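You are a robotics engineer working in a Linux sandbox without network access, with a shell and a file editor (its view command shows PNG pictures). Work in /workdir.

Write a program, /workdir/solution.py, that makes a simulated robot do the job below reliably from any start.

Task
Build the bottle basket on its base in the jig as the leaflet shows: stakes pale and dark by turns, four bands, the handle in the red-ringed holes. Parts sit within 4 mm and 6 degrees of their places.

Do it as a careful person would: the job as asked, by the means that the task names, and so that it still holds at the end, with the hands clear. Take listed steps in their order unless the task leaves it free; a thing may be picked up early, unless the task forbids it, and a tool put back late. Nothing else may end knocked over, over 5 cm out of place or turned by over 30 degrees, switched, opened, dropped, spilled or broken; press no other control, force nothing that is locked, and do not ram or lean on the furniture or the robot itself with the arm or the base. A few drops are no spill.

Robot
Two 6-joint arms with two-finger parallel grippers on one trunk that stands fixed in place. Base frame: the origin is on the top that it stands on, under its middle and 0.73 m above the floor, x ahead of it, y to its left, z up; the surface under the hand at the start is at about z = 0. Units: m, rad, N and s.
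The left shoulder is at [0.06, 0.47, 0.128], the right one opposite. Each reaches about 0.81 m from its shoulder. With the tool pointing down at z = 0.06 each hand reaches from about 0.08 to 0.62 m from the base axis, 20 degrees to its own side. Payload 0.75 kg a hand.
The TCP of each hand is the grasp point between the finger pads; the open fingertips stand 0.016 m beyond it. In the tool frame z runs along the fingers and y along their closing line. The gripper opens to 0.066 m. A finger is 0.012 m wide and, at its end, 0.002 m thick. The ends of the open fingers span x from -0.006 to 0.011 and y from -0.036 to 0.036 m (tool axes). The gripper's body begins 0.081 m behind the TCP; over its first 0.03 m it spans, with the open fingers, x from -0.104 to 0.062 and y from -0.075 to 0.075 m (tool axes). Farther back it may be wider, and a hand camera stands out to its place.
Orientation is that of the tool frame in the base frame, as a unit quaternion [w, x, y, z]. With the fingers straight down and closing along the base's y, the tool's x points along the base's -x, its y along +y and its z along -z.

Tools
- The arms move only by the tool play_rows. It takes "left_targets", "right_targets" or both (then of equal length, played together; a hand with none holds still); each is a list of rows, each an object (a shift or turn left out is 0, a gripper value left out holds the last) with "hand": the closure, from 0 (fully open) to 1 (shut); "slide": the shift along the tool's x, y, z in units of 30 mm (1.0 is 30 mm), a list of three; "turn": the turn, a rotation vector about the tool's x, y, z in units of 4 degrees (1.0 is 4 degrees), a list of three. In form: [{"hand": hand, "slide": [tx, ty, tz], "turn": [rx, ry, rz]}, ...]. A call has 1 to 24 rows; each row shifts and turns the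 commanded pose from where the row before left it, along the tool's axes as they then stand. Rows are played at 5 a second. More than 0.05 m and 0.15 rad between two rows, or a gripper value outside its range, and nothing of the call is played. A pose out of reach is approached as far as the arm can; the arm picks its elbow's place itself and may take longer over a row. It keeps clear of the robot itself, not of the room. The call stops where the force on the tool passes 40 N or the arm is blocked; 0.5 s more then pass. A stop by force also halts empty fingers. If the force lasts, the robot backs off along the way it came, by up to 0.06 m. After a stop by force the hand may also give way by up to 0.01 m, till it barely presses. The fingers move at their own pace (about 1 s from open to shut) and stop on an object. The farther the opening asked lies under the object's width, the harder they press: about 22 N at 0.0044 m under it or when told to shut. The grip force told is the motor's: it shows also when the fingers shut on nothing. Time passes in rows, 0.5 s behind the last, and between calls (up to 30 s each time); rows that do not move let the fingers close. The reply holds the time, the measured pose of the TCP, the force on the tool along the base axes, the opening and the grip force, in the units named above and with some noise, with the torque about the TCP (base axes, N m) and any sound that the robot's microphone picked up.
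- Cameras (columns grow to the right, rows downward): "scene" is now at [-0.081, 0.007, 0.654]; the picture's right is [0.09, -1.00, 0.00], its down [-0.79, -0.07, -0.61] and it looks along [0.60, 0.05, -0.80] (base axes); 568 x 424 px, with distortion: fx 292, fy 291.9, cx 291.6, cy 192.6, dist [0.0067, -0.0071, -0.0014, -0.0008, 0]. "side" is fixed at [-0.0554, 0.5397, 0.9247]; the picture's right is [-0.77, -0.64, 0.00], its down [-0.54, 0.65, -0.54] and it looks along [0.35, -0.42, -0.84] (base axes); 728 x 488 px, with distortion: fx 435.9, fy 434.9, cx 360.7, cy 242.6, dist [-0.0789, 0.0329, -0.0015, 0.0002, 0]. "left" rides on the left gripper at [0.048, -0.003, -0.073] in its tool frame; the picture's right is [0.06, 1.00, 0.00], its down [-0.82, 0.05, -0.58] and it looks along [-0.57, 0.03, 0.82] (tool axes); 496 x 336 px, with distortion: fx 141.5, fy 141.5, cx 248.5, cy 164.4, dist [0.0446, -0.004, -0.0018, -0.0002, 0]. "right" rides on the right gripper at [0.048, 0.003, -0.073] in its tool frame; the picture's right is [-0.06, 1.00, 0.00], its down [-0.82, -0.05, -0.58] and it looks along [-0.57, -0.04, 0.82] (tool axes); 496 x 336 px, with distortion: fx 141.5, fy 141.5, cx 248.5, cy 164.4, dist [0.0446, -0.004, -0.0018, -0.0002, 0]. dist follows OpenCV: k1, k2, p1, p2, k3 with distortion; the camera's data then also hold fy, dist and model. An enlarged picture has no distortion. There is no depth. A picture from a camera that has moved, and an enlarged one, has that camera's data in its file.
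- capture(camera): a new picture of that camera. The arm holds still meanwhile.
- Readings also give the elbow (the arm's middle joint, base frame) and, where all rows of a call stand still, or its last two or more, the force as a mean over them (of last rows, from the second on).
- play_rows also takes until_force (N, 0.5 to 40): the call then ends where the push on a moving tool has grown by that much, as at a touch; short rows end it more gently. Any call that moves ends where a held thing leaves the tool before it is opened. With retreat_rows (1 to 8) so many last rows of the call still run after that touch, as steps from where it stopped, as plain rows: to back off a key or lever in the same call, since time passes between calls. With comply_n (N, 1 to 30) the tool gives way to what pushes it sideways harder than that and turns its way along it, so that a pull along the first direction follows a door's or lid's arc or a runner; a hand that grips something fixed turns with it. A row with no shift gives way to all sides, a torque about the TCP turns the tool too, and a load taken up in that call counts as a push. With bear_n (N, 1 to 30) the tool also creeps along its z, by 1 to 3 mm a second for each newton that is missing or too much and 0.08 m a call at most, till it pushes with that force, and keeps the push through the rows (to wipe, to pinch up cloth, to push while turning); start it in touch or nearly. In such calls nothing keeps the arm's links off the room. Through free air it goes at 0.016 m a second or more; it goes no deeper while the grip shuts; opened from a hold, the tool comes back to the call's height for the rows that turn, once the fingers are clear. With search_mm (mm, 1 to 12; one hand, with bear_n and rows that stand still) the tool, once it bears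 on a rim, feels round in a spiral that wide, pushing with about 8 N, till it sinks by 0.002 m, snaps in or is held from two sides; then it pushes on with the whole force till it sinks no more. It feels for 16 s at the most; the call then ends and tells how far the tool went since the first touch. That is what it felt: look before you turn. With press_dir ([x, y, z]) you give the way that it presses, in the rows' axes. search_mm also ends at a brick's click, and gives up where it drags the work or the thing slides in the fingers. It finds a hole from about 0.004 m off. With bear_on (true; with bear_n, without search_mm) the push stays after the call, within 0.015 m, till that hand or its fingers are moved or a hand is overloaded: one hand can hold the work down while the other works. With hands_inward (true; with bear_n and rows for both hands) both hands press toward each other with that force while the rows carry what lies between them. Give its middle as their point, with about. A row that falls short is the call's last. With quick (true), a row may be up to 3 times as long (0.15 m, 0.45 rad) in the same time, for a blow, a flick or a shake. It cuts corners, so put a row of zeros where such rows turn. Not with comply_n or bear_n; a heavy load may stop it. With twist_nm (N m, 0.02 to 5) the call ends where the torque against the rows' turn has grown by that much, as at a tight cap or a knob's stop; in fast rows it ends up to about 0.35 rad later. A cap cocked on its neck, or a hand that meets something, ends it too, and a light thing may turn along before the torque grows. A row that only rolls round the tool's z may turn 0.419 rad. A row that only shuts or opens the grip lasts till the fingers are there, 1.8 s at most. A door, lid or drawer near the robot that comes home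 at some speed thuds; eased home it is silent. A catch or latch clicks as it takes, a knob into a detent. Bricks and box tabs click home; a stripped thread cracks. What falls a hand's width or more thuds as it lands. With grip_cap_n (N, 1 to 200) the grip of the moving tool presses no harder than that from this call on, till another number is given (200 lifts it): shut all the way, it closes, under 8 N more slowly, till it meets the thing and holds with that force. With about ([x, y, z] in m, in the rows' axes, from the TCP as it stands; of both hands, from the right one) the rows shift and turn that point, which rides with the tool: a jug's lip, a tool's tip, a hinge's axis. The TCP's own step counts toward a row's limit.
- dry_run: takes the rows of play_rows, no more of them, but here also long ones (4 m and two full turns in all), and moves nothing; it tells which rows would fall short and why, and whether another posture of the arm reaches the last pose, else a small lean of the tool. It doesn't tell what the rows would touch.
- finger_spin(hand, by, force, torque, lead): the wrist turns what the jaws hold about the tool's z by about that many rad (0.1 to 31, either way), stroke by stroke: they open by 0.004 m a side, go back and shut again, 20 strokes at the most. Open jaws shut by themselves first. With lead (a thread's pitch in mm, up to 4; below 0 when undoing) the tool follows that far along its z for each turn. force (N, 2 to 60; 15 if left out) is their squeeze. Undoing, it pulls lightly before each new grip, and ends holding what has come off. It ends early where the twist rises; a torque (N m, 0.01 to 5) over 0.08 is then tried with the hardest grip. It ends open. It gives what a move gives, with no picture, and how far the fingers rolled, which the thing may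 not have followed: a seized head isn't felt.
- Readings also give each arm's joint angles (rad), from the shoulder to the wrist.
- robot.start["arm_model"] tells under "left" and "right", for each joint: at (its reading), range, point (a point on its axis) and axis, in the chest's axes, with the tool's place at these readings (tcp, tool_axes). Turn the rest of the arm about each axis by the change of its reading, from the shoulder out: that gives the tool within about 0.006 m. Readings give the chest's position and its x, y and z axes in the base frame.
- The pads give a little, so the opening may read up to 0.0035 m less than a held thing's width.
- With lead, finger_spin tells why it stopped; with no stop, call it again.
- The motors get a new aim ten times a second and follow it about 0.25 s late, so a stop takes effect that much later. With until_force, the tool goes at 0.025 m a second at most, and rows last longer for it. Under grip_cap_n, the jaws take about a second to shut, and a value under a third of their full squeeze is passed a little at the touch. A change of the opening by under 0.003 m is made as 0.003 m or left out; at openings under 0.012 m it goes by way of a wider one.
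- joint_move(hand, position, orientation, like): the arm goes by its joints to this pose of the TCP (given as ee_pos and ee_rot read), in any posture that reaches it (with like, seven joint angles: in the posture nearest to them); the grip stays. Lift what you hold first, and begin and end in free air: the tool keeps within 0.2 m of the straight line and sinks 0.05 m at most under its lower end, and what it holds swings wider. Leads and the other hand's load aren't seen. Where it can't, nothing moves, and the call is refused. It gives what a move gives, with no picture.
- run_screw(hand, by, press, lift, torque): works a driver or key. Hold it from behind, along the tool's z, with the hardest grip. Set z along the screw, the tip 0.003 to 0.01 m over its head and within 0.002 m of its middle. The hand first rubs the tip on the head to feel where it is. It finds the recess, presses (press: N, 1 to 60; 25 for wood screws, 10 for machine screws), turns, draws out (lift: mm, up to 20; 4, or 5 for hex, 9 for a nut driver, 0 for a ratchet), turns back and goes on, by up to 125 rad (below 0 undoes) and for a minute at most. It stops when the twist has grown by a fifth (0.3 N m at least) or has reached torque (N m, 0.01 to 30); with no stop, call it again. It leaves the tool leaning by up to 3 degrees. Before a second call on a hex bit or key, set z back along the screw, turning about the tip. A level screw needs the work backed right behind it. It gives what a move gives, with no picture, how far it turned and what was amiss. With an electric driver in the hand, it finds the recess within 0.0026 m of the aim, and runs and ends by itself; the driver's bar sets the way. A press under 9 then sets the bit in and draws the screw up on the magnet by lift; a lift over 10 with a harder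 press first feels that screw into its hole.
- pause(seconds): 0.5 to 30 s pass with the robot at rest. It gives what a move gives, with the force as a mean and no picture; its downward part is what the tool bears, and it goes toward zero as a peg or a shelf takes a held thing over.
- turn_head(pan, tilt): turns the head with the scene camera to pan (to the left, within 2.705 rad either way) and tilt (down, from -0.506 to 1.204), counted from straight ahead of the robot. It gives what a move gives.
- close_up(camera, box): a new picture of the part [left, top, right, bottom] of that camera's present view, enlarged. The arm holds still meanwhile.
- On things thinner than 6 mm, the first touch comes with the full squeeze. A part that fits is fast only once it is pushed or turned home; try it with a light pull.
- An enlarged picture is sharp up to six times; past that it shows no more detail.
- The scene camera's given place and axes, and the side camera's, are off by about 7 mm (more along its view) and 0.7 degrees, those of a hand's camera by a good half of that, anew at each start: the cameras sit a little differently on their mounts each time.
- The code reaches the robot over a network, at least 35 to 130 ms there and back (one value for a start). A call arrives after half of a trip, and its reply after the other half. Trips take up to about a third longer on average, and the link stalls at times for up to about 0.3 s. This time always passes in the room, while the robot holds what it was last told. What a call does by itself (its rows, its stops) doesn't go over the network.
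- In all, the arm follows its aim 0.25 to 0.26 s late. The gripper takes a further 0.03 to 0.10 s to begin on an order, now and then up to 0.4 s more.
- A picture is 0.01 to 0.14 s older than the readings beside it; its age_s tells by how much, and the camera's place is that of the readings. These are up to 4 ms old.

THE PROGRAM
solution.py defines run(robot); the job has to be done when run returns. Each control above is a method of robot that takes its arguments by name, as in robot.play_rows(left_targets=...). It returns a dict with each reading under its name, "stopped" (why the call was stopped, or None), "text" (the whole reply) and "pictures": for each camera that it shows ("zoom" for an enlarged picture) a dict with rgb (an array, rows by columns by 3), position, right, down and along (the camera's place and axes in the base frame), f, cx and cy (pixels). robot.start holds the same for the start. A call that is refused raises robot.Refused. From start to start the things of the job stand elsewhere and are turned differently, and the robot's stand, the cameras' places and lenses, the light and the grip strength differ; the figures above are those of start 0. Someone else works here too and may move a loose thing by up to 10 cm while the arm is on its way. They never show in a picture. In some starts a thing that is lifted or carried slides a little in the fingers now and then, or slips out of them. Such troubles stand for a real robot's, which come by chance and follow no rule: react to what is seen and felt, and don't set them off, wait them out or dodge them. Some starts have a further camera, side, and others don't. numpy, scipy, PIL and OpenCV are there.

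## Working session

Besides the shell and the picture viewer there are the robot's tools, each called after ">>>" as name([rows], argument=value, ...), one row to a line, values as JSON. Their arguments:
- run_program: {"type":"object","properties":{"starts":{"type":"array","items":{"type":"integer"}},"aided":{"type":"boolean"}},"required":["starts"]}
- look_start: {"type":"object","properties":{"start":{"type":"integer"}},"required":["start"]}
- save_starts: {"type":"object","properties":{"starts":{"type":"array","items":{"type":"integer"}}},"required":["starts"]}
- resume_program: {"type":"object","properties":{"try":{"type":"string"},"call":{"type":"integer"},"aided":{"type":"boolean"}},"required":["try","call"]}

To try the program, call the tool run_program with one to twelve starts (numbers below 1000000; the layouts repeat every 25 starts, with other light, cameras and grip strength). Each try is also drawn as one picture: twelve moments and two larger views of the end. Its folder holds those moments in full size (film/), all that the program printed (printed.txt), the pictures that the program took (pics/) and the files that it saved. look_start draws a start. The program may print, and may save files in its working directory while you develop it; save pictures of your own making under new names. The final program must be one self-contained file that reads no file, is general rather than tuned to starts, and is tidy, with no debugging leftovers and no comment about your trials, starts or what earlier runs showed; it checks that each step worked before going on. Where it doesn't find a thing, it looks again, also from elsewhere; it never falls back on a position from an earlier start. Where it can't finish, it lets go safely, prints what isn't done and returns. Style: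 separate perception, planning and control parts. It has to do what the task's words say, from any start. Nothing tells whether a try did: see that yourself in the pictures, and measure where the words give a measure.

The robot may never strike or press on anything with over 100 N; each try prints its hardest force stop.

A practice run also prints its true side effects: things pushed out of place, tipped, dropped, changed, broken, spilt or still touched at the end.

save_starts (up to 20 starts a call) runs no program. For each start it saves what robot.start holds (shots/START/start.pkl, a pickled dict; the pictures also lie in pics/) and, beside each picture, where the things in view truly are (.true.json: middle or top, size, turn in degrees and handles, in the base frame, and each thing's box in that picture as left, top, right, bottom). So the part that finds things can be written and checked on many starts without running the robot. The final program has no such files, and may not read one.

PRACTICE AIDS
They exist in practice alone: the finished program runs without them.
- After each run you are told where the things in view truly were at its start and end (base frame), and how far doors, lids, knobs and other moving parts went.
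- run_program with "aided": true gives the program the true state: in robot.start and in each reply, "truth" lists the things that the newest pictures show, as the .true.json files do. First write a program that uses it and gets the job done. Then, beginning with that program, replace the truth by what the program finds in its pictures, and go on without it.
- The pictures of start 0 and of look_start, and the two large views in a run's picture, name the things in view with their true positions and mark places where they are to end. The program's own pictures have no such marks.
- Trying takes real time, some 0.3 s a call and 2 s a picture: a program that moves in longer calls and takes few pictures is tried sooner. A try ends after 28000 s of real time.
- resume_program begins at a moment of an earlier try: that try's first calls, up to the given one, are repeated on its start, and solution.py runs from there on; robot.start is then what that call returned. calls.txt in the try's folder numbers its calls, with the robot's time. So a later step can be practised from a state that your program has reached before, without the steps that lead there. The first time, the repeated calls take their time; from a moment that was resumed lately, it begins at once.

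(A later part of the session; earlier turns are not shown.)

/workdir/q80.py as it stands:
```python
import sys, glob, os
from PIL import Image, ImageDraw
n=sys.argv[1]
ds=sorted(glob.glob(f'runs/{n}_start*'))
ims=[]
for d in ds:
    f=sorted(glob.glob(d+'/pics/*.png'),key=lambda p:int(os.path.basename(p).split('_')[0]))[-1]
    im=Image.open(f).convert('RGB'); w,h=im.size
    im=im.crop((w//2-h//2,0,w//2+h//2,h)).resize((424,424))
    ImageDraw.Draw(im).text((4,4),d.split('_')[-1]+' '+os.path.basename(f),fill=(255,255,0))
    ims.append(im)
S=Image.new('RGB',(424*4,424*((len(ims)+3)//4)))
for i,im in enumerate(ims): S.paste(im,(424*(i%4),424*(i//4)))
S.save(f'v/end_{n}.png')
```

>>> run_program(starts=[222,207,224,216,200,201,202,203,204,205,206,208])

```text
start 222: the program ran to its end; ended at 1206 s after 1004 calls; force stops 0; side effects: none; picture: runs/056_start222/film.png
truly, at the start (base frame, m): pale stake middle [0.4, 0.161, 0.069], turned -90.0 degrees; pale stake middle [0.44, 0.161, 0.069], turned -90.0 degrees; pale stake middle [0.4, 0.127, 0.069], turned -90.0 degrees; pale stake middle [0.44, 0.127, 0.069], turned -90.0 degrees; pale stake middle [0.4, 0.093, 0.069], turned -90.0 degrees; pale stake middle [0.441, 0.092, 0.069], turned -90.0 degrees; pale stake middle [0.399, 0.058, 0.069], turned -90.0 degrees; pale stake middle [0.44, 0.059, 0.069], turned -90.0 degrees; dark stake middle [0.4, -0.241, 0.069], turned -90.0 degrees; dark stake middle [0.44, -0.241, 0.069], turned -90.0 degrees; dark stake middle [0.4, -0.275, 0.069], turned -90.0 degrees; dark stake middle [0.44, -0.275, 0.069], turned -90.0 degrees; dark stake middle [0.4, -0.309, 0.069], turned -90.0 degrees; dark stake middle [0.44, -0.309, 0.069],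 turned -90.0 degrees; black woven band middle [0.166, -0.256, 0.012], turned -106.0 degrees; striped woven band middle [0.37, 0.292, 0.012], turned 3.0 degrees
truly, at the end (base frame, m): pale stake middle [0.408, -0.068, 0.073], turned -82.0 degrees; pale stake middle [0.377, -0.036, 0.073], turned -100.0 degrees; pale stake middle [0.301, -0.112, 0.073], turned -89.0 degrees; pale stake middle [0.301, -0.068, 0.073], turned -77.0 degrees; pale stake middle [0.334, -0.141, 0.073], turned -94.0 degrees; pale stake middle [0.333, -0.036, 0.073], turned -107.0 degrees; pale stake middle [0.377, -0.143, 0.073], turned -122.0 degrees; pale stake middle [0.409, -0.112, 0.073], turned -80.0 degrees; dark stake middle [0.314, -0.049, 0.073], turned -75.0 degrees; dark stake middle [0.314, -0.131, 0.073], turned -73.0 degrees; dark stake middle [0.413, -0.09, 0.073], turned -60.0 degrees; dark stake middle [0.297, -0.09, 0.073], turned -54.0 degrees; dark stake middle [0.396, -0.049, 0.073], turned -25.0 degrees; dark stake middle [0.396, -0.131, 0.073], turned -86.0 degrees; black woven band middle [0.355, -0.089, 0.038], turned 144.0 degrees; striped woven band middle [0.356, -0.091, 0.062], turned 38.0 degrees
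Trying again, because the striped band was not gripped.
The basket is built.

start 207: the program ran to its end; ended at 1009 s after 870 calls; force stops 0; side effects: none; picture: runs/056_start207/film.png
truly, at the start (base frame, m): pale stake middle [0.4, 0.311, 0.069], turned -90.0 degrees; pale stake middle [0.44, 0.311, 0.069], turned -90.0 degrees; pale stake middle [0.4, 0.277, 0.069], turned -90.0 degrees; pale stake middle [0.44, 0.277, 0.069], turned -90.0 degrees; pale stake middle [0.4, 0.243, 0.069], turned -90.0 degrees; pale stake middle [0.441, 0.242, 0.069], turned -90.0 degrees; pale stake middle [0.399, 0.208, 0.069], turned -90.0 degrees; pale stake middle [0.44, 0.209, 0.069], turned -90.0 degrees; dark stake middle [0.4, -0.091, 0.069], turned -90.0 degrees; dark stake middle [0.44, -0.091, 0.069], turned -90.0 degrees; dark stake middle [0.4, -0.125, 0.069], turned -90.0 degrees; dark stake middle [0.44, -0.125, 0.069], turned -90.0 degrees; dark stake middle [0.4, -0.159, 0.069], turned -90.0 degrees; dark stake middle [0.44, -0.159, 0.069], turned -90.0 degrees; black woven band middle [0.176, -0.105, 0.012], turned -112.0 degrees; striped woven band middle [0.327, 0.553, 0.012], turned 58.0 degrees
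truly, at the end (base frame, m): pale stake middle [0.377, 0.007, 0.073], turned -102.0 degrees; pale stake middle [0.408, 0.082, 0.073], turned -133.0 degrees; pale stake middle [0.408, 0.038, 0.073], turned -69.0 degrees; pale stake middle [0.301, 0.038, 0.073], turned -148.0 degrees; pale stake middle [0.333, 0.007, 0.073], turned -82.0 degrees; pale stake middle [0.301, 0.083, 0.073], turned -95.0 degrees; pale stake middle [0.377, 0.114, 0.073], turned -93.0 degrees; pale stake middle [0.333, 0.114, 0.073], turned -107.0 degrees; dark stake middle [0.396, 0.019, 0.073], turned -82.0 degrees; dark stake middle [0.314, 0.019, 0.073], turned -73.0 degrees; dark stake middle [0.413, 0.06, 0.073], turned -112.0 degrees; dark stake middle [0.297, 0.06, 0.073], turned -71.0 degrees; dark stake middle [0.396, 0.101, 0.073], turned -44.0 degrees; dark stake middle [0.314, 0.101, 0.073], turned -65.0 degrees; black woven band middle [0.354, 0.059, 0.038], turned -177.0 degrees; striped woven band middle [0.354, 0.059, 0.062], turned 48.0 degrees
The basket is built.

start 224: the program ran to its end; ended at 1071 s after 972 calls; force stops 0; side effects: none; picture: runs/056_start224/film.png
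truly, at the start (base frame, m): pale stake middle [0.4, 0.261, 0.069], turned -90.0 degrees; pale stake middle [0.44, 0.261, 0.069], turned -90.0 degrees; pale stake middle [0.4, 0.227, 0.069], turned -90.0 degrees; pale stake middle [0.44, 0.227, 0.069], turned -90.0 degrees; pale stake middle [0.4, 0.193, 0.069], turned -90.0 degrees; pale stake middle [0.441, 0.192, 0.069], turned -90.0 degrees; pale stake middle [0.399, 0.158, 0.069], turned -90.0 degrees; pale stake middle [0.44, 0.159, 0.069], turned -90.0 degrees; dark stake middle [0.4, -0.141, 0.069], turned -90.0 degrees; dark stake middle [0.44, -0.141, 0.069], turned -90.0 degrees; dark stake middle [0.4, -0.175, 0.069], turned -90.0 degrees; dark stake middle [0.44, -0.175, 0.069], turned -90.0 degrees; dark stake middle [0.4, -0.209, 0.069], turned -90.0 degrees; dark stake middle [0.44, -0.209, 0.069], turned -90.0 degrees; black woven band middle [0.132, -0.096, 0.012], turned 90.0 degrees; striped woven band middle [0.296, 0.382, 0.012], turned 164.0 degrees
truly, at the end (base frame, m): pale stake middle [0.377, -0.044, 0.073], turned -120.0 degrees; pale stake middle [0.333, -0.044, 0.073], turned -99.0 degrees; pale stake middle [0.407, -0.01, 0.073], turned -92.0 degrees; pale stake middle [0.303, -0.013, 0.073], turned -131.0 degrees; pale stake middle [0.409, 0.032, 0.073], turned -67.0 degrees; pale stake middle [0.302, 0.032, 0.073], turned -78.0 degrees; pale stake middle [0.377, 0.064, 0.073], turned -100.0 degrees; pale stake middle [0.333, 0.064, 0.073], turned -103.0 degrees; dark stake middle [0.396, -0.031, 0.073], turned -84.0 degrees; dark stake middle [0.314, -0.031, 0.073], turned -73.0 degrees; dark stake middle [0.413, 0.01, 0.073], turned -79.0 degrees; dark stake middle [0.297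, 0.01, 0.073], turned -74.0 degrees; dark stake middle [0.395, 0.05, 0.073], turned -112.0 degrees; dark stake middle [0.314, 0.051, 0.073], turned -68.0 degrees; black woven band middle [0.354, 0.009, 0.038], turned 15.0 degrees; striped woven band middle [0.356, 0.009, 0.062], turned -140.0 degrees
The basket is built.

start 216: the program ran to its end; ended at 1099 s after 981 calls; force stops 0; side effects: none; picture: runs/056_start216/film.png
truly, at the start (base frame, m): pale stake middle [0.35, 0.211, 0.069], turned -90.0 degrees; pale stake middle [0.39, 0.211, 0.069], turned -90.0 degrees; pale stake middle [0.35, 0.177, 0.069], turned -90.0 degrees; pale stake middle [0.39, 0.177, 0.069], turned -90.0 degrees; pale stake middle [0.35, 0.143, 0.069], turned -90.0 degrees; pale stake middle [0.391, 0.142, 0.069], turned -90.0 degrees; pale stake middle [0.349, 0.108, 0.069], turned -90.0 degrees; pale stake middle [0.39, 0.109, 0.069], turned -90.0 degrees; dark stake middle [0.35, -0.191, 0.069], turned -90.0 degrees; dark stake middle [0.39, -0.191, 0.069], turned -90.0 degrees; dark stake middle [0.35, -0.225, 0.069], turned -90.0 degrees; dark stake middle [0.39, -0.225, 0.069], turned -90.0 degrees; dark stake middle [0.35, -0.259, 0.069], turned -90.0 degrees; dark stake middle [0.39, -0.259, 0.069], turned -90.0 degrees; black woven band middle [0.088, -0.166, 0.012], turned 111.0 degrees; striped woven band middle [0.241, 0.356, 0.012], turned 122.0 degrees
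truly, at the end (base frame, m): pale stake middle [0.328, -0.093, 0.073], turned -85.0 degrees; pale stake middle [0.283, -0.093, 0.073], turned -85.0 degrees; pale stake middle [0.359, -0.061, 0.073], turned -119.0 degrees; pale stake middle [0.252, -0.061, 0.073], turned -125.0 degrees; pale stake middle [0.357, -0.018, 0.073], turned -90.0 degrees; pale stake middle [0.252, -0.017, 0.073], turned -78.0 degrees; pale stake middle [0.327, 0.012, 0.073], turned -103.0 degrees; pale stake middle [0.283, 0.014, 0.073], turned -109.0 degrees; dark stake middle [0.346, -0.08, 0.073], turned -84.0 degrees; dark stake middle [0.264, -0.08, 0.073], turned -69.0 degrees; dark stake middle [0.363, -0.039, 0.073], turned -107.0 degrees; dark stake middle [0.247, -0.039, 0.073], turned -67.0 degrees; dark stake middle [0.346, 0.0, 0.073], turned -44.0 degrees; dark stake middle [0.264, 0.002, 0.073], turned -60.0 degrees; black woven band middle [0.307, -0.04, 0.038], turned -50.0 degrees; striped woven band middle [0.304, -0.04, 0.062], turned -136.0 degrees
Trying again, because the black band was not gripped.
The basket is built.

start 200: the program ran to its end; ended at 1138 s after 994 calls; force stops 0; side effects: none; picture: runs/056_start200/film.png
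truly, at the start (base frame, m): pale stake middle [0.4, 0.311, 0.069], turned -90.0 degrees; pale stake middle [0.44, 0.311, 0.069], turned -90.0 degrees; pale stake middle [0.4, 0.277, 0.069], turned -90.0 degrees; pale stake middle [0.44, 0.277, 0.069], turned -90.0 degrees; pale stake middle [0.4, 0.243, 0.069], turned -90.0 degrees; pale stake middle [0.441, 0.242, 0.069], turned -90.0 degrees; pale stake middle [0.399, 0.208, 0.069], turned -90.0 degrees; pale stake middle [0.44, 0.209, 0.069], turned -90.0 degrees; dark stake middle [0.4, -0.091, 0.069], turned -90.0 degrees; dark stake middle [0.44, -0.091, 0.069], turned -90.0 degrees; dark stake middle [0.4, -0.125, 0.069], turned -90.0 degrees; dark stake middle [0.44, -0.125, 0.069], turned -90.0 degrees; dark stake middle [0.4, -0.159, 0.069], turned -90.0 degrees; dark stake middle [0.44, -0.159, 0.069], turned -90.0 degrees; black woven band middle [0.164, -0.105, 0.012], turned -83.0 degrees; striped woven band middle [0.272, 0.474, 0.012], turned 179.0 degrees
truly, at the end (base frame, m): pale stake middle [0.377, 0.007, 0.073], turned -132.0 degrees; pale stake middle [0.408, 0.082, 0.073], turned -131.0 degrees; pale stake middle [0.409, 0.038, 0.073], turned -94.0 degrees; pale stake middle [0.301, 0.038, 0.073], turned -145.0 degrees; pale stake middle [0.333, 0.007, 0.073], turned -66.0 degrees; pale stake middle [0.301, 0.082, 0.073], turned -81.0 degrees; pale stake middle [0.376, 0.111, 0.073], turned -97.0 degrees; pale stake middle [0.333, 0.114, 0.073], turned -108.0 degrees; dark stake middle [0.396, 0.101, 0.073], turned -90.0 degrees; dark stake middle [0.314, 0.019, 0.073], turned -72.0 degrees; dark stake middle [0.314, 0.101, 0.073], turned -99.0 degrees; dark stake middle [0.297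, 0.06, 0.073], turned -68.0 degrees; dark stake middle [0.413, 0.06, 0.073], turned -49.0 degrees; dark stake middle [0.395, 0.021, 0.073], turned -81.0 degrees; black woven band middle [0.354, 0.059, 0.038], turned -157.0 degrees; striped woven band middle [0.354, 0.059, 0.062], turned -112.0 degrees
Trying again, because the black band was not gripped.
The basket is built.

start 201: the program ran to its end; ended at 1121 s after 1017 calls; force stops 0; side effects: none; picture: runs/056_start201/film.png
truly, at the start (base frame, m): pale stake middle [0.4, 0.211, 0.069], turned -90.0 degrees; pale stake middle [0.44, 0.211, 0.069], turned -90.0 degrees; pale stake middle [0.4, 0.177, 0.069], turned -90.0 degrees; pale stake middle [0.44, 0.177, 0.069], turned -90.0 degrees; pale stake middle [0.4, 0.143, 0.069], turned -90.0 degrees; pale stake middle [0.441, 0.142, 0.069], turned -90.0 degrees; pale stake middle [0.399, 0.108, 0.069], turned -90.0 degrees; pale stake middle [0.44, 0.109, 0.069], turned -90.0 degrees; dark stake middle [0.4, -0.191, 0.069], turned -90.0 degrees; dark stake middle [0.44, -0.191, 0.069], turned -90.0 degrees; dark stake middle [0.4, -0.225, 0.069], turned -90.0 degrees; dark stake middle [0.44, -0.225, 0.069], turned -90.0 degrees; dark stake middle [0.4, -0.259, 0.069], turned -90.0 degrees; dark stake middle [0.44, -0.259, 0.069], turned -90.0 degrees; black woven band middle [0.267, -0.243, 0.012], turned -125.0 degrees; striped woven band middle [0.233, 0.381, 0.012], turned 168.0 degrees
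truly, at the end (base frame, m): pale stake middle [0.377, -0.093, 0.073], turned -128.0 degrees; pale stake middle [0.333, -0.093, 0.073], turned -80.0 degrees; pale stake middle [0.408, -0.061, 0.073], turned -44.0 degrees; pale stake middle [0.302, -0.061, 0.073], turned -128.0 degrees; pale stake middle [0.409, -0.017, 0.073], turned -71.0 degrees; pale stake middle [0.302, -0.017, 0.073], turned -78.0 degrees; pale stake middle [0.377, 0.014, 0.073], turned -98.0 degrees; pale stake middle [0.333, 0.014, 0.073], turned -113.0 degrees; dark stake middle [0.396, -0.08, 0.073], turned -88.0 degrees; dark stake middle [0.314, -0.08, 0.073], turned -77.0 degrees; dark stake middle [0.413, -0.039, 0.073], turned -110.0 degrees; dark stake middle [0.297, -0.039, 0.073], turned -67.0 degrees; dark stake middle [0.396, 0.002, 0.073], turned -51.0 degrees; dark stake middle [0.314, 0.002, 0.073], turned -70.0 degrees; black woven band middle [0.355, -0.04, 0.038], turned -152.0 degrees; striped woven band middle [0.355, -0.039, 0.062], turned -104.0 degrees
The basket is built.

start 202: the program ran to its end; ended at 920 s after 845 calls; force stops 0; side effects: none; picture: runs/056_start202/film.png
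truly, at the start (base frame, m): pale stake middle [0.4, 0.211, 0.069], turned -90.0 degrees; pale stake middle [0.44, 0.211, 0.069], turned -90.0 degrees; pale stake middle [0.4, 0.177, 0.069], turned -90.0 degrees; pale stake middle [0.44, 0.177, 0.069], turned -90.0 degrees; pale stake middle [0.4, 0.143, 0.069], turned -90.0 degrees; pale stake middle [0.441, 0.142, 0.069], turned -90.0 degrees; pale stake middle [0.399, 0.108, 0.069], turned -90.0 degrees; pale stake middle [0.44, 0.109, 0.069], turned -90.0 degrees; dark stake middle [0.4, -0.191, 0.069], turned -90.0 degrees; dark stake middle [0.44, -0.191, 0.069], turned -90.0 degrees; dark stake middle [0.4, -0.225, 0.069], turned -90.0 degrees; dark stake middle [0.44, -0.225, 0.069], turned -90.0 degrees; dark stake middle [0.4, -0.259, 0.069], turned -90.0 degrees; dark stake middle [0.44, -0.259, 0.069], turned -90.0 degrees; black woven band middle [0.221, -0.248, 0.012], turned 139.0 degrees; striped woven band middle [0.255, 0.362, 0.012], turned -46.0 degrees
truly, at the end (base frame, m): pale stake middle [0.377, -0.092, 0.073], turned -94.0 degrees; pale stake middle [0.333, -0.094, 0.073], turned -78.0 degrees; pale stake middle [0.409, -0.062, 0.073], turned -70.0 degrees; pale stake middle [0.301, -0.062, 0.073], turned -127.0 degrees; pale stake middle [0.409, -0.018, 0.073], turned -99.0 degrees; pale stake middle [0.302, -0.018, 0.073], turned -77.0 degrees; pale stake middle [0.377, 0.014, 0.073], turned -99.0 degrees; pale stake middle [0.333, 0.014, 0.073], turned -105.0 degrees; dark stake middle [0.396, -0.081, 0.073], turned -87.0 degrees; dark stake middle [0.315, -0.08, 0.073], turned -78.0 degrees; dark stake middle [0.413, -0.04, 0.073], turned -85.0 degrees; dark stake middle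 [0.297, -0.04, 0.073], turned -66.0 degrees; dark stake middle [0.396, 0.001, 0.073], turned -27.0 degrees; dark stake middle [0.314, 0.001, 0.073], turned -75.0 degrees; black woven band middle [0.355, -0.041, 0.038], turned 69.0 degrees; striped woven band middle [0.356, -0.04, 0.062], turned 51.0 degrees
The basket is built.

start 203: the program ran to its end; ended at 987 s after 894 calls; force stops 0; side effects: none; picture: runs/056_start203/film.png
truly, at the start (base frame, m): pale stake middle [0.4, 0.311, 0.069], turned -90.0 degrees; pale stake middle [0.44, 0.311, 0.069], turned -90.0 degrees; pale stake middle [0.4, 0.277, 0.069], turned -90.0 degrees; pale stake middle [0.44, 0.277, 0.069], turned -90.0 degrees; pale stake middle [0.4, 0.243, 0.069], turned -90.0 degrees; pale stake middle [0.441, 0.242, 0.069], turned -90.0 degrees; pale stake middle [0.399, 0.208, 0.069], turned -90.0 degrees; pale stake middle [0.44, 0.209, 0.069], turned -90.0 degrees; dark stake middle [0.4, -0.091, 0.069], turned -90.0 degrees; dark stake middle [0.44, -0.091, 0.069], turned -90.0 degrees; dark stake middle [0.4, -0.125, 0.069], turned -90.0 degrees; dark stake middle [0.44, -0.125, 0.069], turned -90.0 degrees; dark stake middle [0.4, -0.159, 0.069], turned -90.0 degrees; dark stake middle [0.44, -0.159, 0.069], turned -90.0 degrees; black woven band middle [0.147, -0.041, 0.012], turned -74.0 degrees; striped woven band middle [0.242, 0.463, 0.012], turned 166.0 degrees
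truly, at the end (base frame, m): pale stake middle [0.377, 0.007, 0.073], turned -106.0 degrees; pale stake middle [0.408, 0.083, 0.073], turned -124.0 degrees; pale stake middle [0.409, 0.038, 0.073], turned -66.0 degrees; pale stake middle [0.301, 0.04, 0.073], turned -140.0 degrees; pale stake middle [0.333, 0.007, 0.073], turned -85.0 degrees; pale stake middle [0.301, 0.082, 0.073], turned -92.0 degrees; pale stake middle [0.377, 0.114, 0.073], turned -98.0 degrees; pale stake middle [0.333, 0.114, 0.073], turned -107.0 degrees; dark stake middle [0.396, 0.101, 0.073], turned -63.0 degrees; dark stake middle [0.314, 0.019, 0.073], turned -75.0 degrees; dark stake middle [0.314, 0.101, 0.073], turned -97.0 degrees; dark stake middle [0.297, 0.06, 0.073], turned -70.0 degrees; dark stake middle [0.413, 0.061, 0.073], turned -46.0 degrees; dark stake middle [0.396, 0.02, 0.073], turned -78.0 degrees; black woven band middle [0.353, 0.058, 0.038], turned -146.0 degrees; striped woven band middle [0.355, 0.06, 0.062], turned -126.0 degrees
The basket is built.

start 204: the program ran to its end; ended at 1012 s after 913 calls; force stops 0; side effects: none; picture: runs/056_start204/film.png
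truly, at the start (base frame, m): pale stake middle [0.4, 0.311, 0.069], turned -90.0 degrees; pale stake middle [0.44, 0.311, 0.069], turned -90.0 degrees; pale stake middle [0.4, 0.277, 0.069], turned -90.0 degrees; pale stake middle [0.44, 0.277, 0.069], turned -90.0 degrees; pale stake middle [0.4, 0.243, 0.069], turned -90.0 degrees; pale stake middle [0.441, 0.242, 0.069], turned -90.0 degrees; pale stake middle [0.399, 0.208, 0.069], turned -90.0 degrees; pale stake middle [0.44, 0.209, 0.069], turned -90.0 degrees; dark stake middle [0.4, -0.091, 0.069], turned -90.0 degrees; dark stake middle [0.44, -0.091, 0.069], turned -90.0 degrees; dark stake middle [0.4, -0.125, 0.069], turned -90.0 degrees; dark stake middle [0.44, -0.125, 0.069], turned -90.0 degrees; dark stake middle [0.4, -0.159, 0.069], turned -90.0 degrees; dark stake middle [0.44, -0.159, 0.069], turned -90.0 degrees; black woven band middle [0.201, -0.137, 0.012], turned 109.0 degrees; striped woven band middle [0.334, 0.48, 0.012], turned -124.0 degrees
truly, at the end (base frame, m): pale stake middle [0.377, 0.007, 0.073], turned -128.0 degrees; pale stake middle [0.408, 0.083, 0.073], turned -128.0 degrees; pale stake middle [0.409, 0.038, 0.073], turned -94.0 degrees; pale stake middle [0.301, 0.038, 0.073], turned -149.0 degrees; pale stake middle [0.333, 0.006, 0.073], turned -106.0 degrees; pale stake middle [0.301, 0.082, 0.073], turned -98.0 degrees; pale stake middle [0.378, 0.112, 0.073], turned -96.0 degrees; pale stake middle [0.333, 0.114, 0.073], turned -107.0 degrees; dark stake middle [0.396, 0.101, 0.073], turned -61.0 degrees; dark stake middle [0.314, 0.019, 0.073], turned -74.0 degrees; dark stake middle [0.314, 0.101, 0.073], turned -70.0 degrees; dark stake middle [0.297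, 0.06, 0.073], turned -70.0 degrees; dark stake middle [0.413, 0.061, 0.073], turned -108.0 degrees; dark stake middle [0.396, 0.019, 0.073], turned -81.0 degrees; black woven band middle [0.354, 0.06, 0.038], turned 52.0 degrees; striped woven band middle [0.355, 0.059, 0.062], turned -130.0 degrees
The basket is built.

start 205: the program ran to its end; ended at 1046 s after 879 calls; force stops 0; side effects: none; picture: runs/056_start205/film.png
truly, at the start (base frame, m): pale stake middle [0.4, 0.311, 0.069], turned -90.0 degrees; pale stake middle [0.44, 0.311, 0.069], turned -90.0 degrees; pale stake middle [0.4, 0.277, 0.069], turned -90.0 degrees; pale stake middle [0.44, 0.277, 0.069], turned -90.0 degrees; pale stake middle [0.4, 0.243, 0.069], turned -90.0 degrees; pale stake middle [0.441, 0.242, 0.069], turned -90.0 degrees; pale stake middle [0.399, 0.208, 0.069], turned -90.0 degrees; pale stake middle [0.44, 0.209, 0.069], turned -90.0 degrees; dark stake middle [0.4, -0.091, 0.069], turned -90.0 degrees; dark stake middle [0.44, -0.091, 0.069], turned -90.0 degrees; dark stake middle [0.4, -0.125, 0.069], turned -90.0 degrees; dark stake middle [0.44, -0.125, 0.069], turned -90.0 degrees; dark stake middle [0.4, -0.159, 0.069], turned -90.0 degrees; dark stake middle [0.44, -0.159, 0.069], turned -90.0 degrees; black woven band middle [0.234, -0.124, 0.012], turned -109.0 degrees; striped woven band middle [0.273, 0.515, 0.012], turned 21.0 degrees
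truly, at the end (base frame, m): pale stake middle [0.377, 0.006, 0.073], turned -101.0 degrees; pale stake middle [0.409, 0.082, 0.073], turned -129.0 degrees; pale stake middle [0.409, 0.038, 0.073], turned -99.0 degrees; pale stake middle [0.301, 0.038, 0.073], turned -139.0 degrees; pale stake middle [0.334, 0.008, 0.073], turned -80.0 degrees; pale stake middle [0.302, 0.082, 0.073], turned -95.0 degrees; pale stake middle [0.377, 0.114, 0.073], turned -96.0 degrees; pale stake middle [0.333, 0.114, 0.073], turned -104.0 degrees; dark stake middle [0.396, 0.019, 0.073], turned -82.0 degrees; dark stake middle [0.315, 0.02, 0.073], turned -72.0 degrees; dark stake middle [0.413, 0.06, 0.073], turned -100.0 degrees; dark stake middle [0.297, 0.06, 0.073], turned -68.0 degrees; dark stake middle [0.396, 0.101, 0.073], turned -46.0 degrees; dark stake middle [0.314, 0.101, 0.073], turned -68.0 degrees; black woven band middle [0.354, 0.059, 0.038], turned -165.0 degrees; striped woven band middle [0.355, 0.06, 0.062], turned 81.0 degrees
The basket is built.

start 206: the program ran to its end; ended at 1270 s after 1088 calls; force stops 0; side effects: none; picture: runs/056_start206/film.png
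truly, at the start (base frame, m): pale stake middle [0.4, 0.261, 0.069], turned -90.0 degrees; pale stake middle [0.44, 0.261, 0.069], turned -90.0 degrees; pale stake middle [0.4, 0.227, 0.069], turned -90.0 degrees; pale stake middle [0.44, 0.227, 0.069], turned -90.0 degrees; pale stake middle [0.4, 0.193, 0.069], turned -90.0 degrees; pale stake middle [0.441, 0.192, 0.069], turned -90.0 degrees; pale stake middle [0.399, 0.158, 0.069], turned -90.0 degrees; pale stake middle [0.44, 0.159, 0.069], turned -90.0 degrees; dark stake middle [0.4, -0.141, 0.069], turned -90.0 degrees; dark stake middle [0.44, -0.141, 0.069], turned -90.0 degrees; dark stake middle [0.4, -0.175, 0.069], turned -90.0 degrees; dark stake middle [0.44, -0.175, 0.069], turned -90.0 degrees; dark stake middle [0.4, -0.209, 0.069], turned -90.0 degrees; dark stake middle [0.44, -0.209, 0.069], turned -90.0 degrees; black woven band middle [0.141, -0.142, 0.012], turned 90.0 degrees; striped woven band middle [0.251, 0.396, 0.012], turned -175.0 degrees
truly, at the end (base frame, m): pale stake middle [0.377, -0.044, 0.073], turned -136.0 degrees; pale stake middle [0.333, -0.041, 0.073], turned -96.0 degrees; pale stake middle [0.408, -0.013, 0.073], turned -36.0 degrees; pale stake middle [0.302, -0.012, 0.073], turned -116.0 degrees; pale stake middle [0.408, 0.032, 0.073], turned -70.0 degrees; pale stake middle [0.302, 0.032, 0.073], turned -65.0 degrees; pale stake middle [0.378, 0.063, 0.073], turned -98.0 degrees; pale stake middle [0.333, 0.063, 0.073], turned -102.0 degrees; dark stake middle [0.396, -0.031, 0.073], turned -84.0 degrees; dark stake middle [0.314, -0.031, 0.073], turned -72.0 degrees; dark stake middle [0.412, 0.01, 0.073], turned -108.0 degrees; dark stake middle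 [0.299, 0.009, 0.073], turned -75.0 degrees; dark stake middle [0.396, 0.05, 0.073], turned -109.0 degrees; dark stake middle [0.314, 0.051, 0.073], turned -89.0 degrees; black woven band middle [0.357, 0.009, 0.038], turned 19.0 degrees; striped woven band middle [0.356, 0.009, 0.062], turned -86.0 degrees
The basket is built.

start 208: the program ran to its end; ended at 1025 s after 893 calls; force stops 0; side effects: none; picture: runs/056_start208/film.png
truly, at the start (base frame, m): pale stake middle [0.4, 0.311, 0.069], turned -90.0 degrees; pale stake middle [0.44, 0.311, 0.069], turned -90.0 degrees; pale stake middle [0.4, 0.277, 0.069], turned -90.0 degrees; pale stake middle [0.44, 0.277, 0.069], turned -90.0 degrees; pale stake middle [0.4, 0.243, 0.069], turned -90.0 degrees; pale stake middle [0.441, 0.242, 0.069], turned -90.0 degrees; pale stake middle [0.399, 0.208, 0.069], turned -90.0 degrees; pale stake middle [0.44, 0.209, 0.069], turned -90.0 degrees; dark stake middle [0.4, -0.091, 0.069], turned -90.0 degrees; dark stake middle [0.44, -0.091, 0.069], turned -90.0 degrees; dark stake middle [0.4, -0.125, 0.069], turned -90.0 degrees; dark stake middle [0.44, -0.125, 0.069], turned -90.0 degrees; dark stake middle [0.4, -0.159, 0.069], turned -90.0 degrees; dark stake middle [0.44, -0.159, 0.069], turned -90.0 degrees; black woven band middle [0.234, -0.11, 0.012], turned -14.0 degrees; striped woven band middle [0.343, 0.432, 0.012], turned 43.0 degrees
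truly, at the end (base frame, m): pale stake middle [0.378, 0.007, 0.073], turned -102.0 degrees; pale stake middle [0.409, 0.083, 0.073], turned -130.0 degrees; pale stake middle [0.409, 0.038, 0.073], turned -65.0 degrees; pale stake middle [0.302, 0.038, 0.073], turned -145.0 degrees; pale stake middle [0.332, 0.009, 0.073], turned -81.0 degrees; pale stake middle [0.302, 0.083, 0.073], turned -91.0 degrees; pale stake middle [0.378, 0.114, 0.073], turned -94.0 degrees; pale stake middle [0.334, 0.115, 0.073], turned -107.0 degrees; dark stake middle [0.396, 0.02, 0.073], turned -82.0 degrees; dark stake middle [0.314, 0.02, 0.073], turned -73.0 degrees; dark stake middle [0.414, 0.06, 0.073], turned -77.0 degrees; dark stake middle [0.298, 0.061, 0.073], turned -70.0 degrees; dark stake middle [0.395, 0.1, 0.073], turned -32.0 degrees; dark stake middle [0.315, 0.102, 0.073], turned -69.0 degrees; black woven band middle [0.355, 0.06, 0.038], turned -70.0 degrees; striped woven band middle [0.354, 0.06, 0.062], turned 49.0 degrees
The basket is built.
```

```bash
cd /workdir && python3 q80.py 056; head -c 1500 q83.py; echo; tail -20 q83.py; cat q84.py; ls runs/056_start222
```

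```text
import numpy as np, glob
R={
152:((355,-40),"377,-94 333,-93 408,-62 302,-60 409,-18 303,-19 377,14 333,14 396,-81 314,-81 413,-40 297,-40 396,1 315,0","356,-41 356,-40"),
154:((355,60),"377,7 408,81 408,38 301,38 332,9 301,82 376,114 332,114 395,102 314,19 314,101 297,60 413,60 396,19","354,59 356,61"),
156:((355,10),"377,-44 333,-43 407,-11 301,-12 409,32 301,32 377,64 333,64 396,-31 314,-31 413,10 297,10 396,51 314,51","354,9 356,11"),
157:((355,60),"377,8 408,81 407,39 302,38 334,6 302,82 378,113 334,113 397,100 315,19 315,101 298,60 412,61 395,20","354,60 354,62"),
159:((355,60),"377,8 407,82 409,38 300,40 333,7 303,82 378,112 333,114 396,101 314,19 314,101 297,60 411,60 395,20","354,59 355,60"),
161:((355,60),"377,8 408,82 406,39 301,38 333,6 301,82 377,114 332,113 396,101 314,19 314,101 297,60 413,60 395,20","355,59 354,59"),
163:((355,60),"377,7 408,82 408,38 301,38 333,7 301,82 377,114 333,114 396,19 314,19 413,60 297,60 396,101 314,101","356,60 354,60"),
165:((355,60),"377,8 408,82 408,38 378,112 332,9 301,83 301,38 333,114 396,101 314,19 314,101 297,60 413,60 396,19","353,58 355,60"),
167:((355,60),"377,7 409,83 409,38 377,114 333,6 301,83 301,38 333,114 396,19 314,19 413,60 297,60 396,101 314,101","355,60 355,61"),
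168:((355,10),"377,-41 333,-43 407,-10 302,-12 408,33 302,33 377,61 333,62 395,-29 314,-30 413,11 297,11 395,50 314,52","355,9 355,9"),
170:((355,-40),"377,-94 333,-93 409,-62 301,-62 409,-18 301,-18 374,12 333,14 396,-81 314,-81 413,-40 297,-40 396,1 3
152:((355,-40),"377,-94 333,-93 408,-62 302,-60 409,-18 303,-19 377,14 333,14 396,-81 314,-81 413,-40 297,-40 396,1 315,0","356,-41 356,-40"),
154:((355,60),"377,7 408,81 408,38 301,38 332,9 301,82 376,114 332,114 395,102 314,19 314,101 297,60 413,60 396,19","354,59 356,61"),
156:((355,10),"377,-44 333,-43 407,-11 301,-12 409,32 301,32 377,64 333,64 396,-31 314,-31 413,10 297,10 396,51 314,51","354,9 356,11"),
157:((355,60),"377,8 408,81 407,39 302,38 334,6 302,82 378,113 334,113 397,100 315,19 315,101 298,60 412,61 395,20","354,60 354,62"),
159:((355,60),"377,8 407,82 409,38 300,40 333,7 303,82 378,112 333,114 396,101 314,19 314,101 297,60 411,60 395,20","354,59 355,60"),
161:((355,60),"377,8 408,82 406,39 301,38 333,6 301,82 377,114 332,113 396,101 314,19 314,101 297,60 413,60 395,20","355,59 354,59"),
163:((355,60),"377,7 408,82 408,38 301,38 333,7 301,82 377,114 333,114 396,19 314,19 413,60 297,60 396,101 314,101","356,60 354,60"),
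165:((355,60),"377,8 408,82 408,38 378,112 332,9 301,83 301,38 333,114 396,101 314,19 314,101 297,60 413,60 396,19","353,58 355,60"),
167:((355,60),"377,7 409,83 409,38 377,114 333,6 301,83 301,38 333,114 396,19 314,19 413,60 297,60 396,101 314,101","355,60 355,61"),
168:((355,10),"377,-41 333,-43 407,-10 302,-12 408,33 302,33 377,61 333,62 395,-29 314,-30 413,11 297,11 395,50 314,52","355,9 355,9"),
170:((355,-40),"377,-94 333,-93 409,-62 301,-62 409,-18 301,-18 374,12 333,14 396,-81 314,-81 413,-40 297,-40 396,1 314,1","355,-40 355,-40"),
171:((305,60),"327,7 283,7 359,39 252,38 358,83 251,83 327,114 282,114 247,61 264,19 363,61 346,20 346,102 264,101","304,60 305,60")}
P=lambda s:np.array([[float(v) for v in p.split(',')] for p in s.split()])
if __name__=='__main__':
  for s,(c,st,b) in R.items():
    p=P(st)-c; k=np.round((np.arctan2(p[:,1],p[:,0])-np.pi/2)/(np.pi/8)).astype(int)%16; a=np.pi/2+k*np.pi/8
    d=np.linalg.norm(p-58*np.c_[np.cos(a),np.sin(a)],axis=1)
    ok=sorted(k[:8])==[1,3,5,7,9,11,13,15] and sorted(k[8:])==[2,4,6,10,12,14]
    calls=[l.split()[-1] for l in open(f'runs/049_start{s}/calls.txt')]
    print(s,'by turns',ok,'stake max %.1f mm (%.1f deg)'%(d.max(),np.degrees(d.max()/55)),'bands',np.linalg.norm(P(b)-c,axis=1).round(1))
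import sys,os
from lib import *
from q83 import R
def pic(f):
    p=json.load(open(f[:-4]+'.json')); p['rgb']=cv2.imread(f)[:,:,::-1].copy(); return View(p)
ims=[]
for s,(c,_,_) in R.items():
    fs=sorted(glob.glob(f'runs/049_start{s}/pics/*zoom.png'),key=lambda p:int(os.path.basename(p).split('_')[0]))
    base=Base(np.array([c[0]/1e3,c[1]/1e3,BASE_TOP]),np.pi/2)
    last=pic(fs[-1]); corr=None
    for f in fs[:6]:
        v=pic(f)
        if np.abs(v.given-last.given).max()>0.003: continue
        ring,score=match_hole_ring(v,base.centre,[np.pi/2])
        marks,seen=locate_holes(v,base.holes,ring,0.005)
        if len(marks)>=12: corr=inverse(v.given)@fit_fixed_camera(v,marks,seen).frame; break
    if corr is None: print(s,'no levelling picture'); continue
    view=last.placed(last.given@corr)
    seat=pose(at_height(base.holes[0],HOLE_FLOOR+LEG_LENGTH),turn(bearing(base.holes[8]-base.holes[0])*UP))
    feats=[RedRod(arch(65,115),(0.012,0.012)),RedRod(arch(15,65),(0.005,0.003)),RedRod(arch(115,165),(0.003,0.005))]
    m=measure_part(seat,(0.001,0.008,0.001,0.05,0.003,0.003),[(view,feats,3)])
    d=apply(inverse(seat)@m.frame,CROWN)-CROWN
    top=pose(at_height(base.centre,BASE_TOP+3*BAND_HEIGHT))
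    b,sc=fit_band([view],top,TOP,(0.004,0.004,0.0003,0.003,0.003,0.001))
    print(s,'crown off',mm(d),'= %.1f mm, %.1f deg'%(1e3*np.linalg.norm(d),np.degrees(np.linalg.norm(d)/0.193)),'| top band off %.1f mm'%(1e3*np.linalg.norm((b[:3,3]-top[:3,3])[:2])),'score %.2f'%sc)
    im=view.picture['rgb'].copy(); dots(im,view,apply(seat,np.vstack([arch(0,180,25)])),(0,255,255),1.5)
    dots(im,view,circle(top[:3,3]+BAND_HEIGHT*UP,BAND_RADIUS,40),(255,255,0),1.2); dots(im,view,at_height(base.holes[1:8],STAKE_TOP),(0,255,0),1.5);dots(im,view,at_height(base.holes[9:],STAKE_TOP),(0,255,0),1.5)
    h,w=im.shape[:2]; ims.append(label(np.ascontiguousarray(im[:,w//2-h//2:w//2+h//2]),str(s)))
sheet(ims,4,'/workdir/v/over_049.png')
calls.txt
film
film.png
pics
printed.txt
solution.py
```

View /workdir/v/end_056.png

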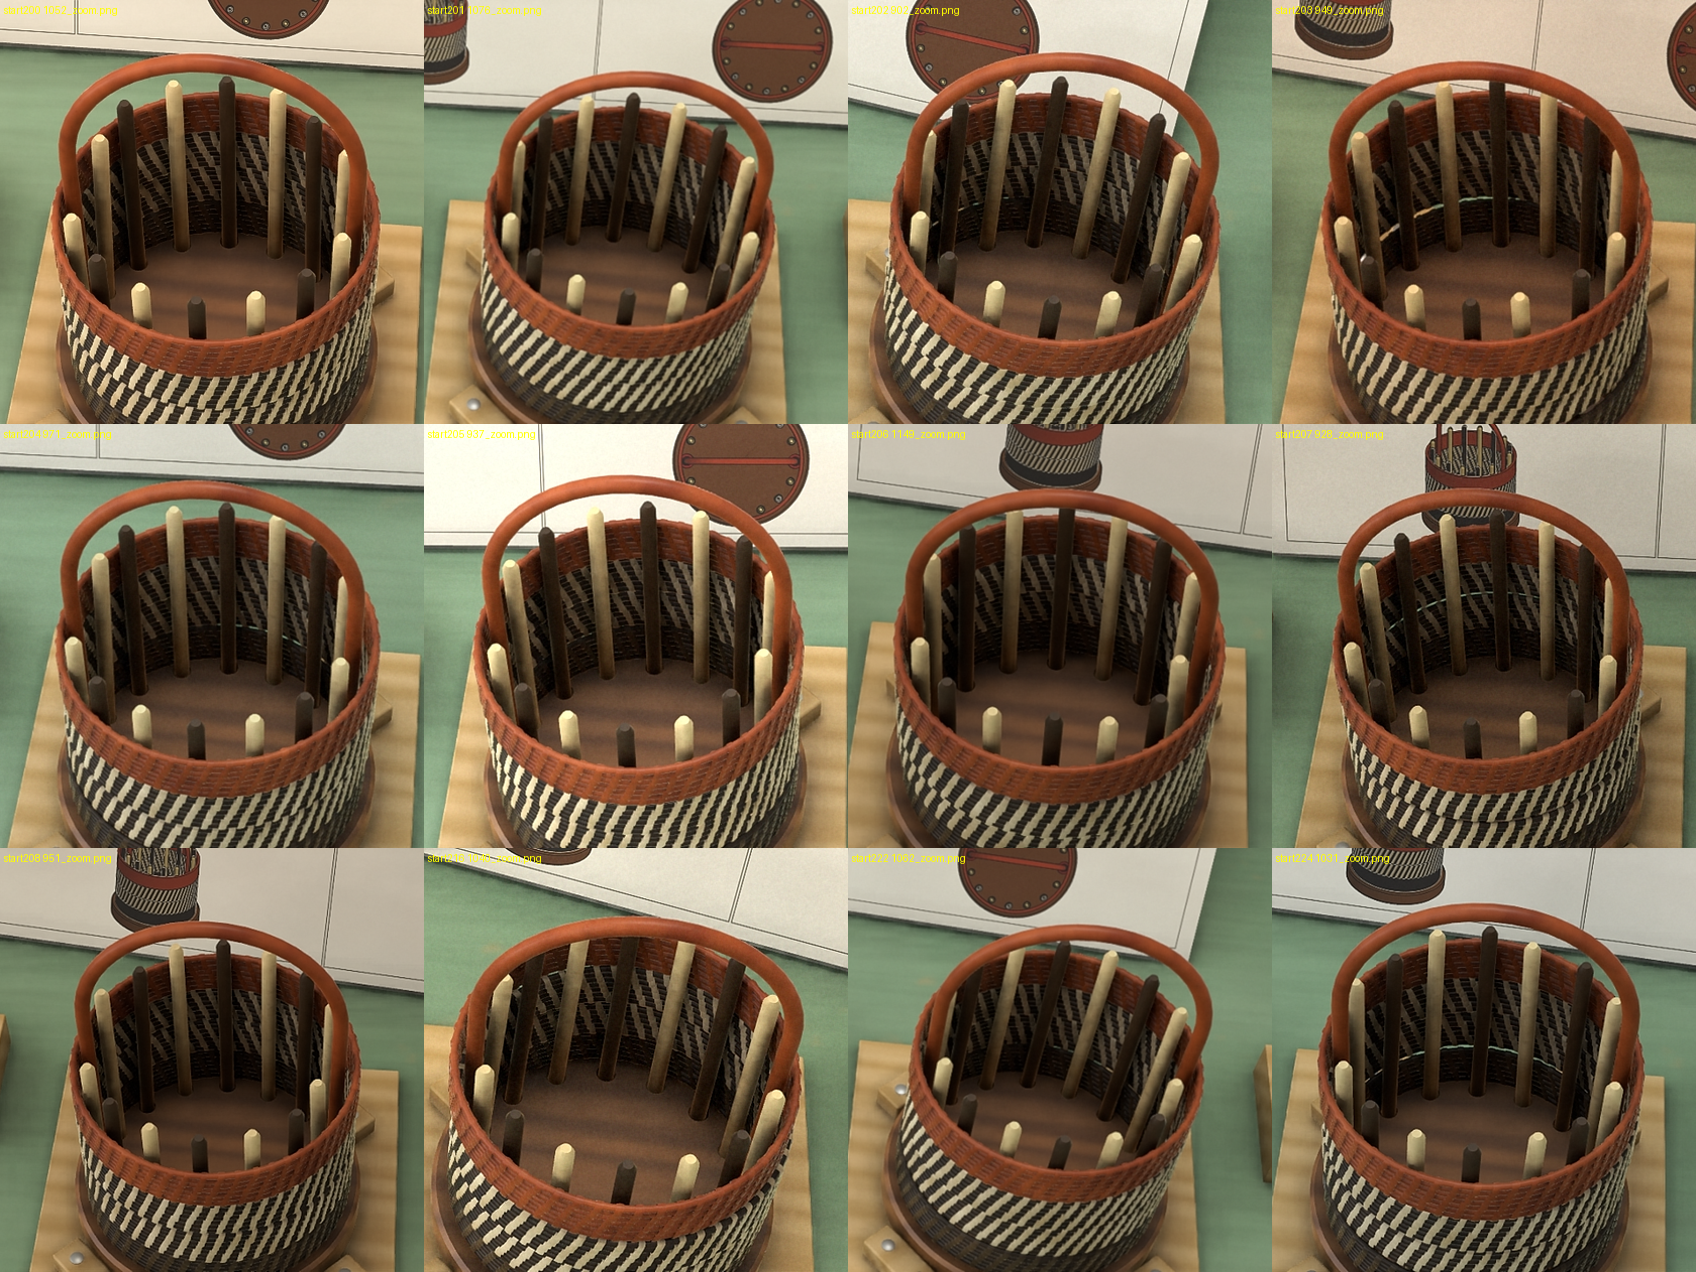

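```bash
cd /workdir && cat > q98.py <<'E'
import numpy as np, glob
RUN='056'
R={
222:((355,-90),"408,-68 377,-36 301,-112 301,-68 334,-141 333,-36 377,-143 409,-112 314,-49 314,-131 413,-90 297,-90 396,-49 396,-131","355,-89 356,-91"),
207:((355,60),"377,7 408,82 408,38 301,38 333,7 301,83 377,114 333,114 396,19 314,19 413,60 297,60 396,101 314,101","354,59 354,59"),
224:((355,10),"377,-44 333,-44 407,-10 303,-13 409,32 302,32 377,64 333,64 396,-31 314,-31 413,10 297,10 395,50 314,51","354,9 356,9"),
216:((305,-39.5),"328,-93 283,-93 359,-61 252,-61 357,-18 252,-17 327,12 283,14 346,-80 264,-80 363,-39 247,-39 346,0 264,2","307,-40 304,-40"),
200:((355,60),"377,7 408,82 409,38 301,38 333,7 301,82 376,111 333,114 396,101 314,19 314,101 297,60 413,60 395,21","354,59 354,59"),
201:((355,-39.5),"377,-93 333,-93 408,-61 302,-61 409,-17 302,-17 377,14 333,14 396,-80 314,-80 413,-39 297,-39 396,2 314,2","355,-40 355,-39"),
202:((355,-40),"377,-92 333,-94 409,-62 301,-62 409,-18 302,-18 377,14 333,14 396,-81 315,-80 413,-40 297,-40 396,1 314,1","355,-41 356,-40"),
203:((355,60),"377,7 408,83 409,38 301,40 333,7 301,82 377,114 333,114 396,101 314,19 314,101 297,60 413,61 396,20","353,58 355,60"),
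204:((355,60),"377,7 408,83 409,38 301,38 333,6 301,82 378,112 333,114 396,101 314,19 314,101 297,60 413,61 396,19","354,60 355,59"),
205:((355,60),"377,6 409,82 409,38 301,38 334,8 302,82 377,114 333,114 396,19 315,20 413,60 297,60 396,101 314,101","354,59 355,60"),
206:((355,10),"377,-44 333,-41 408,-13 302,-12 408,32 302,32 378,63 333,63 396,-31 314,-31 412,10 299,9 396,50 314,51","357,9 356,9"),
208:((355,60),"378,7 409,83 409,38 302,38 332,9 302,83 378,114 334,115 396,20 314,20 414,60 298,61 395,100 315,102","355,60 354,60")}
P=lambda s:np.array([[float(v) for v in p.split(',')] for p in s.split()])
if __name__=='__main__':
  for s,(c,st,b) in R.items():
    p=P(st)-c; k=np.round((np.arctan2(p[:,1],p[:,0])-np.pi/2)/(np.pi/8)).astype(int)%16; a=np.pi/2+k*np.pi/8
    d=np.linalg.norm(p-58*np.c_[np.cos(a),np.sin(a)],axis=1)
    ok=sorted(k[:8])==[1,3,5,7,9,11,13,15] and sorted(k[8:])==[2,4,6,10,12,14]
    print(s,'by turns',ok,'stake max %.1f mm (%.1f deg)'%(d.max(),np.degrees(d.max()/55)),'bands',np.linalg.norm(P(b)-c,axis=1).round(1))
E
python3 q98.py; sed -e "s/from q83 import R/from q98 import R,RUN/" -e "s/runs\/049_start/runs\/{RUN}_start/" -e "s#'/workdir/v/over_049.png'#f'/workdir/v/over_{RUN}.png'#" q84.py > q99.py; python3 q99.py; md5sum solution.py runs/056_start222/solution.py
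```

```text
222 by turns True stake max 2.8 mm (3.0 deg) bands [1.  1.4]
207 by turns True stake max 0.9 mm (0.9 deg) bands [1.4 1.4]
224 by turns True stake max 2.7 mm (2.8 deg) bands [1.4 1.4]
216 by turns True stake max 2.1 mm (2.2 deg) bands [2.1 1.1]
200 by turns True stake max 2.8 mm (3.0 deg) bands [1.4 1.4]
201 by turns True stake max 0.9 mm (0.9 deg) bands [0.5 0.5]
202 by turns True stake max 1.6 mm (1.7 deg) bands [1. 1.]
203 by turns True stake max 2.2 mm (2.3 deg) bands [2.8 0. ]
204 by turns True stake max 1.8 mm (1.9 deg) bands [1. 1.]
205 by turns True stake max 2.0 mm (2.1 deg) bands [1.4 0. ]
206 by turns True stake max 2.6 mm (2.7 deg) bands [2.2 1.4]
208 by turns True stake max 2.7 mm (2.8 deg) bands [0. 1.]
222 crown off [0.4 0.3 -0.0] = 0.5 mm, 0.1 deg | top band off 0.5 mm score 0.61
207 crown off [-0.1 1.6 0.0] = 1.6 mm, 0.5 deg | top band off 2.0 mm score 0.63
224 crown off [0.5 1.5 -0.1] = 1.6 mm, 0.5 deg | top band off 0.5 mm score 0.62
216 crown off [-0.4 -3.0 -0.1] = 3.0 mm, 0.9 deg | top band off 1.9 mm score 0.61
200 crown off [0.3 1.8 -0.1] = 1.9 mm, 0.6 deg | top band off 2.0 mm score 0.65
201 crown off [-0.2 3.6 -0.1] = 3.6 mm, 1.1 deg | top band off 1.5 mm score 0.62
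202 crown off [-0.2 2.2 -0.0] = 2.3 mm, 0.7 deg | top band off 1.9 mm score 0.65
203 crown off [0.4 -1.5 -0.1] = 1.5 mm, 0.5 deg | top band off 1.3 mm score 0.60
204 crown off [0.3 0.2 -0.1] = 0.4 mm, 0.1 deg | top band off 2.6 mm score 0.62
205 crown off [0.3 3.6 -0.0] = 3.7 mm, 1.1 deg | top band off 2.0 mm score 0.62
206 crown off [0.6 -3.5 -0.0] = 3.5 mm, 1.1 deg | top band off 2.3 mm score 0.64
208 crown off [-0.3 1.6 -0.0] = 1.6 mm, 0.5 deg | top band off 1.2 mm score 0.64
46e1b43b27a47a9d8ec5b20afb0ef374  solution.py
46e1b43b27a47a9d8ec5b20afb0ef374  runs/056_start222/solution.py
```

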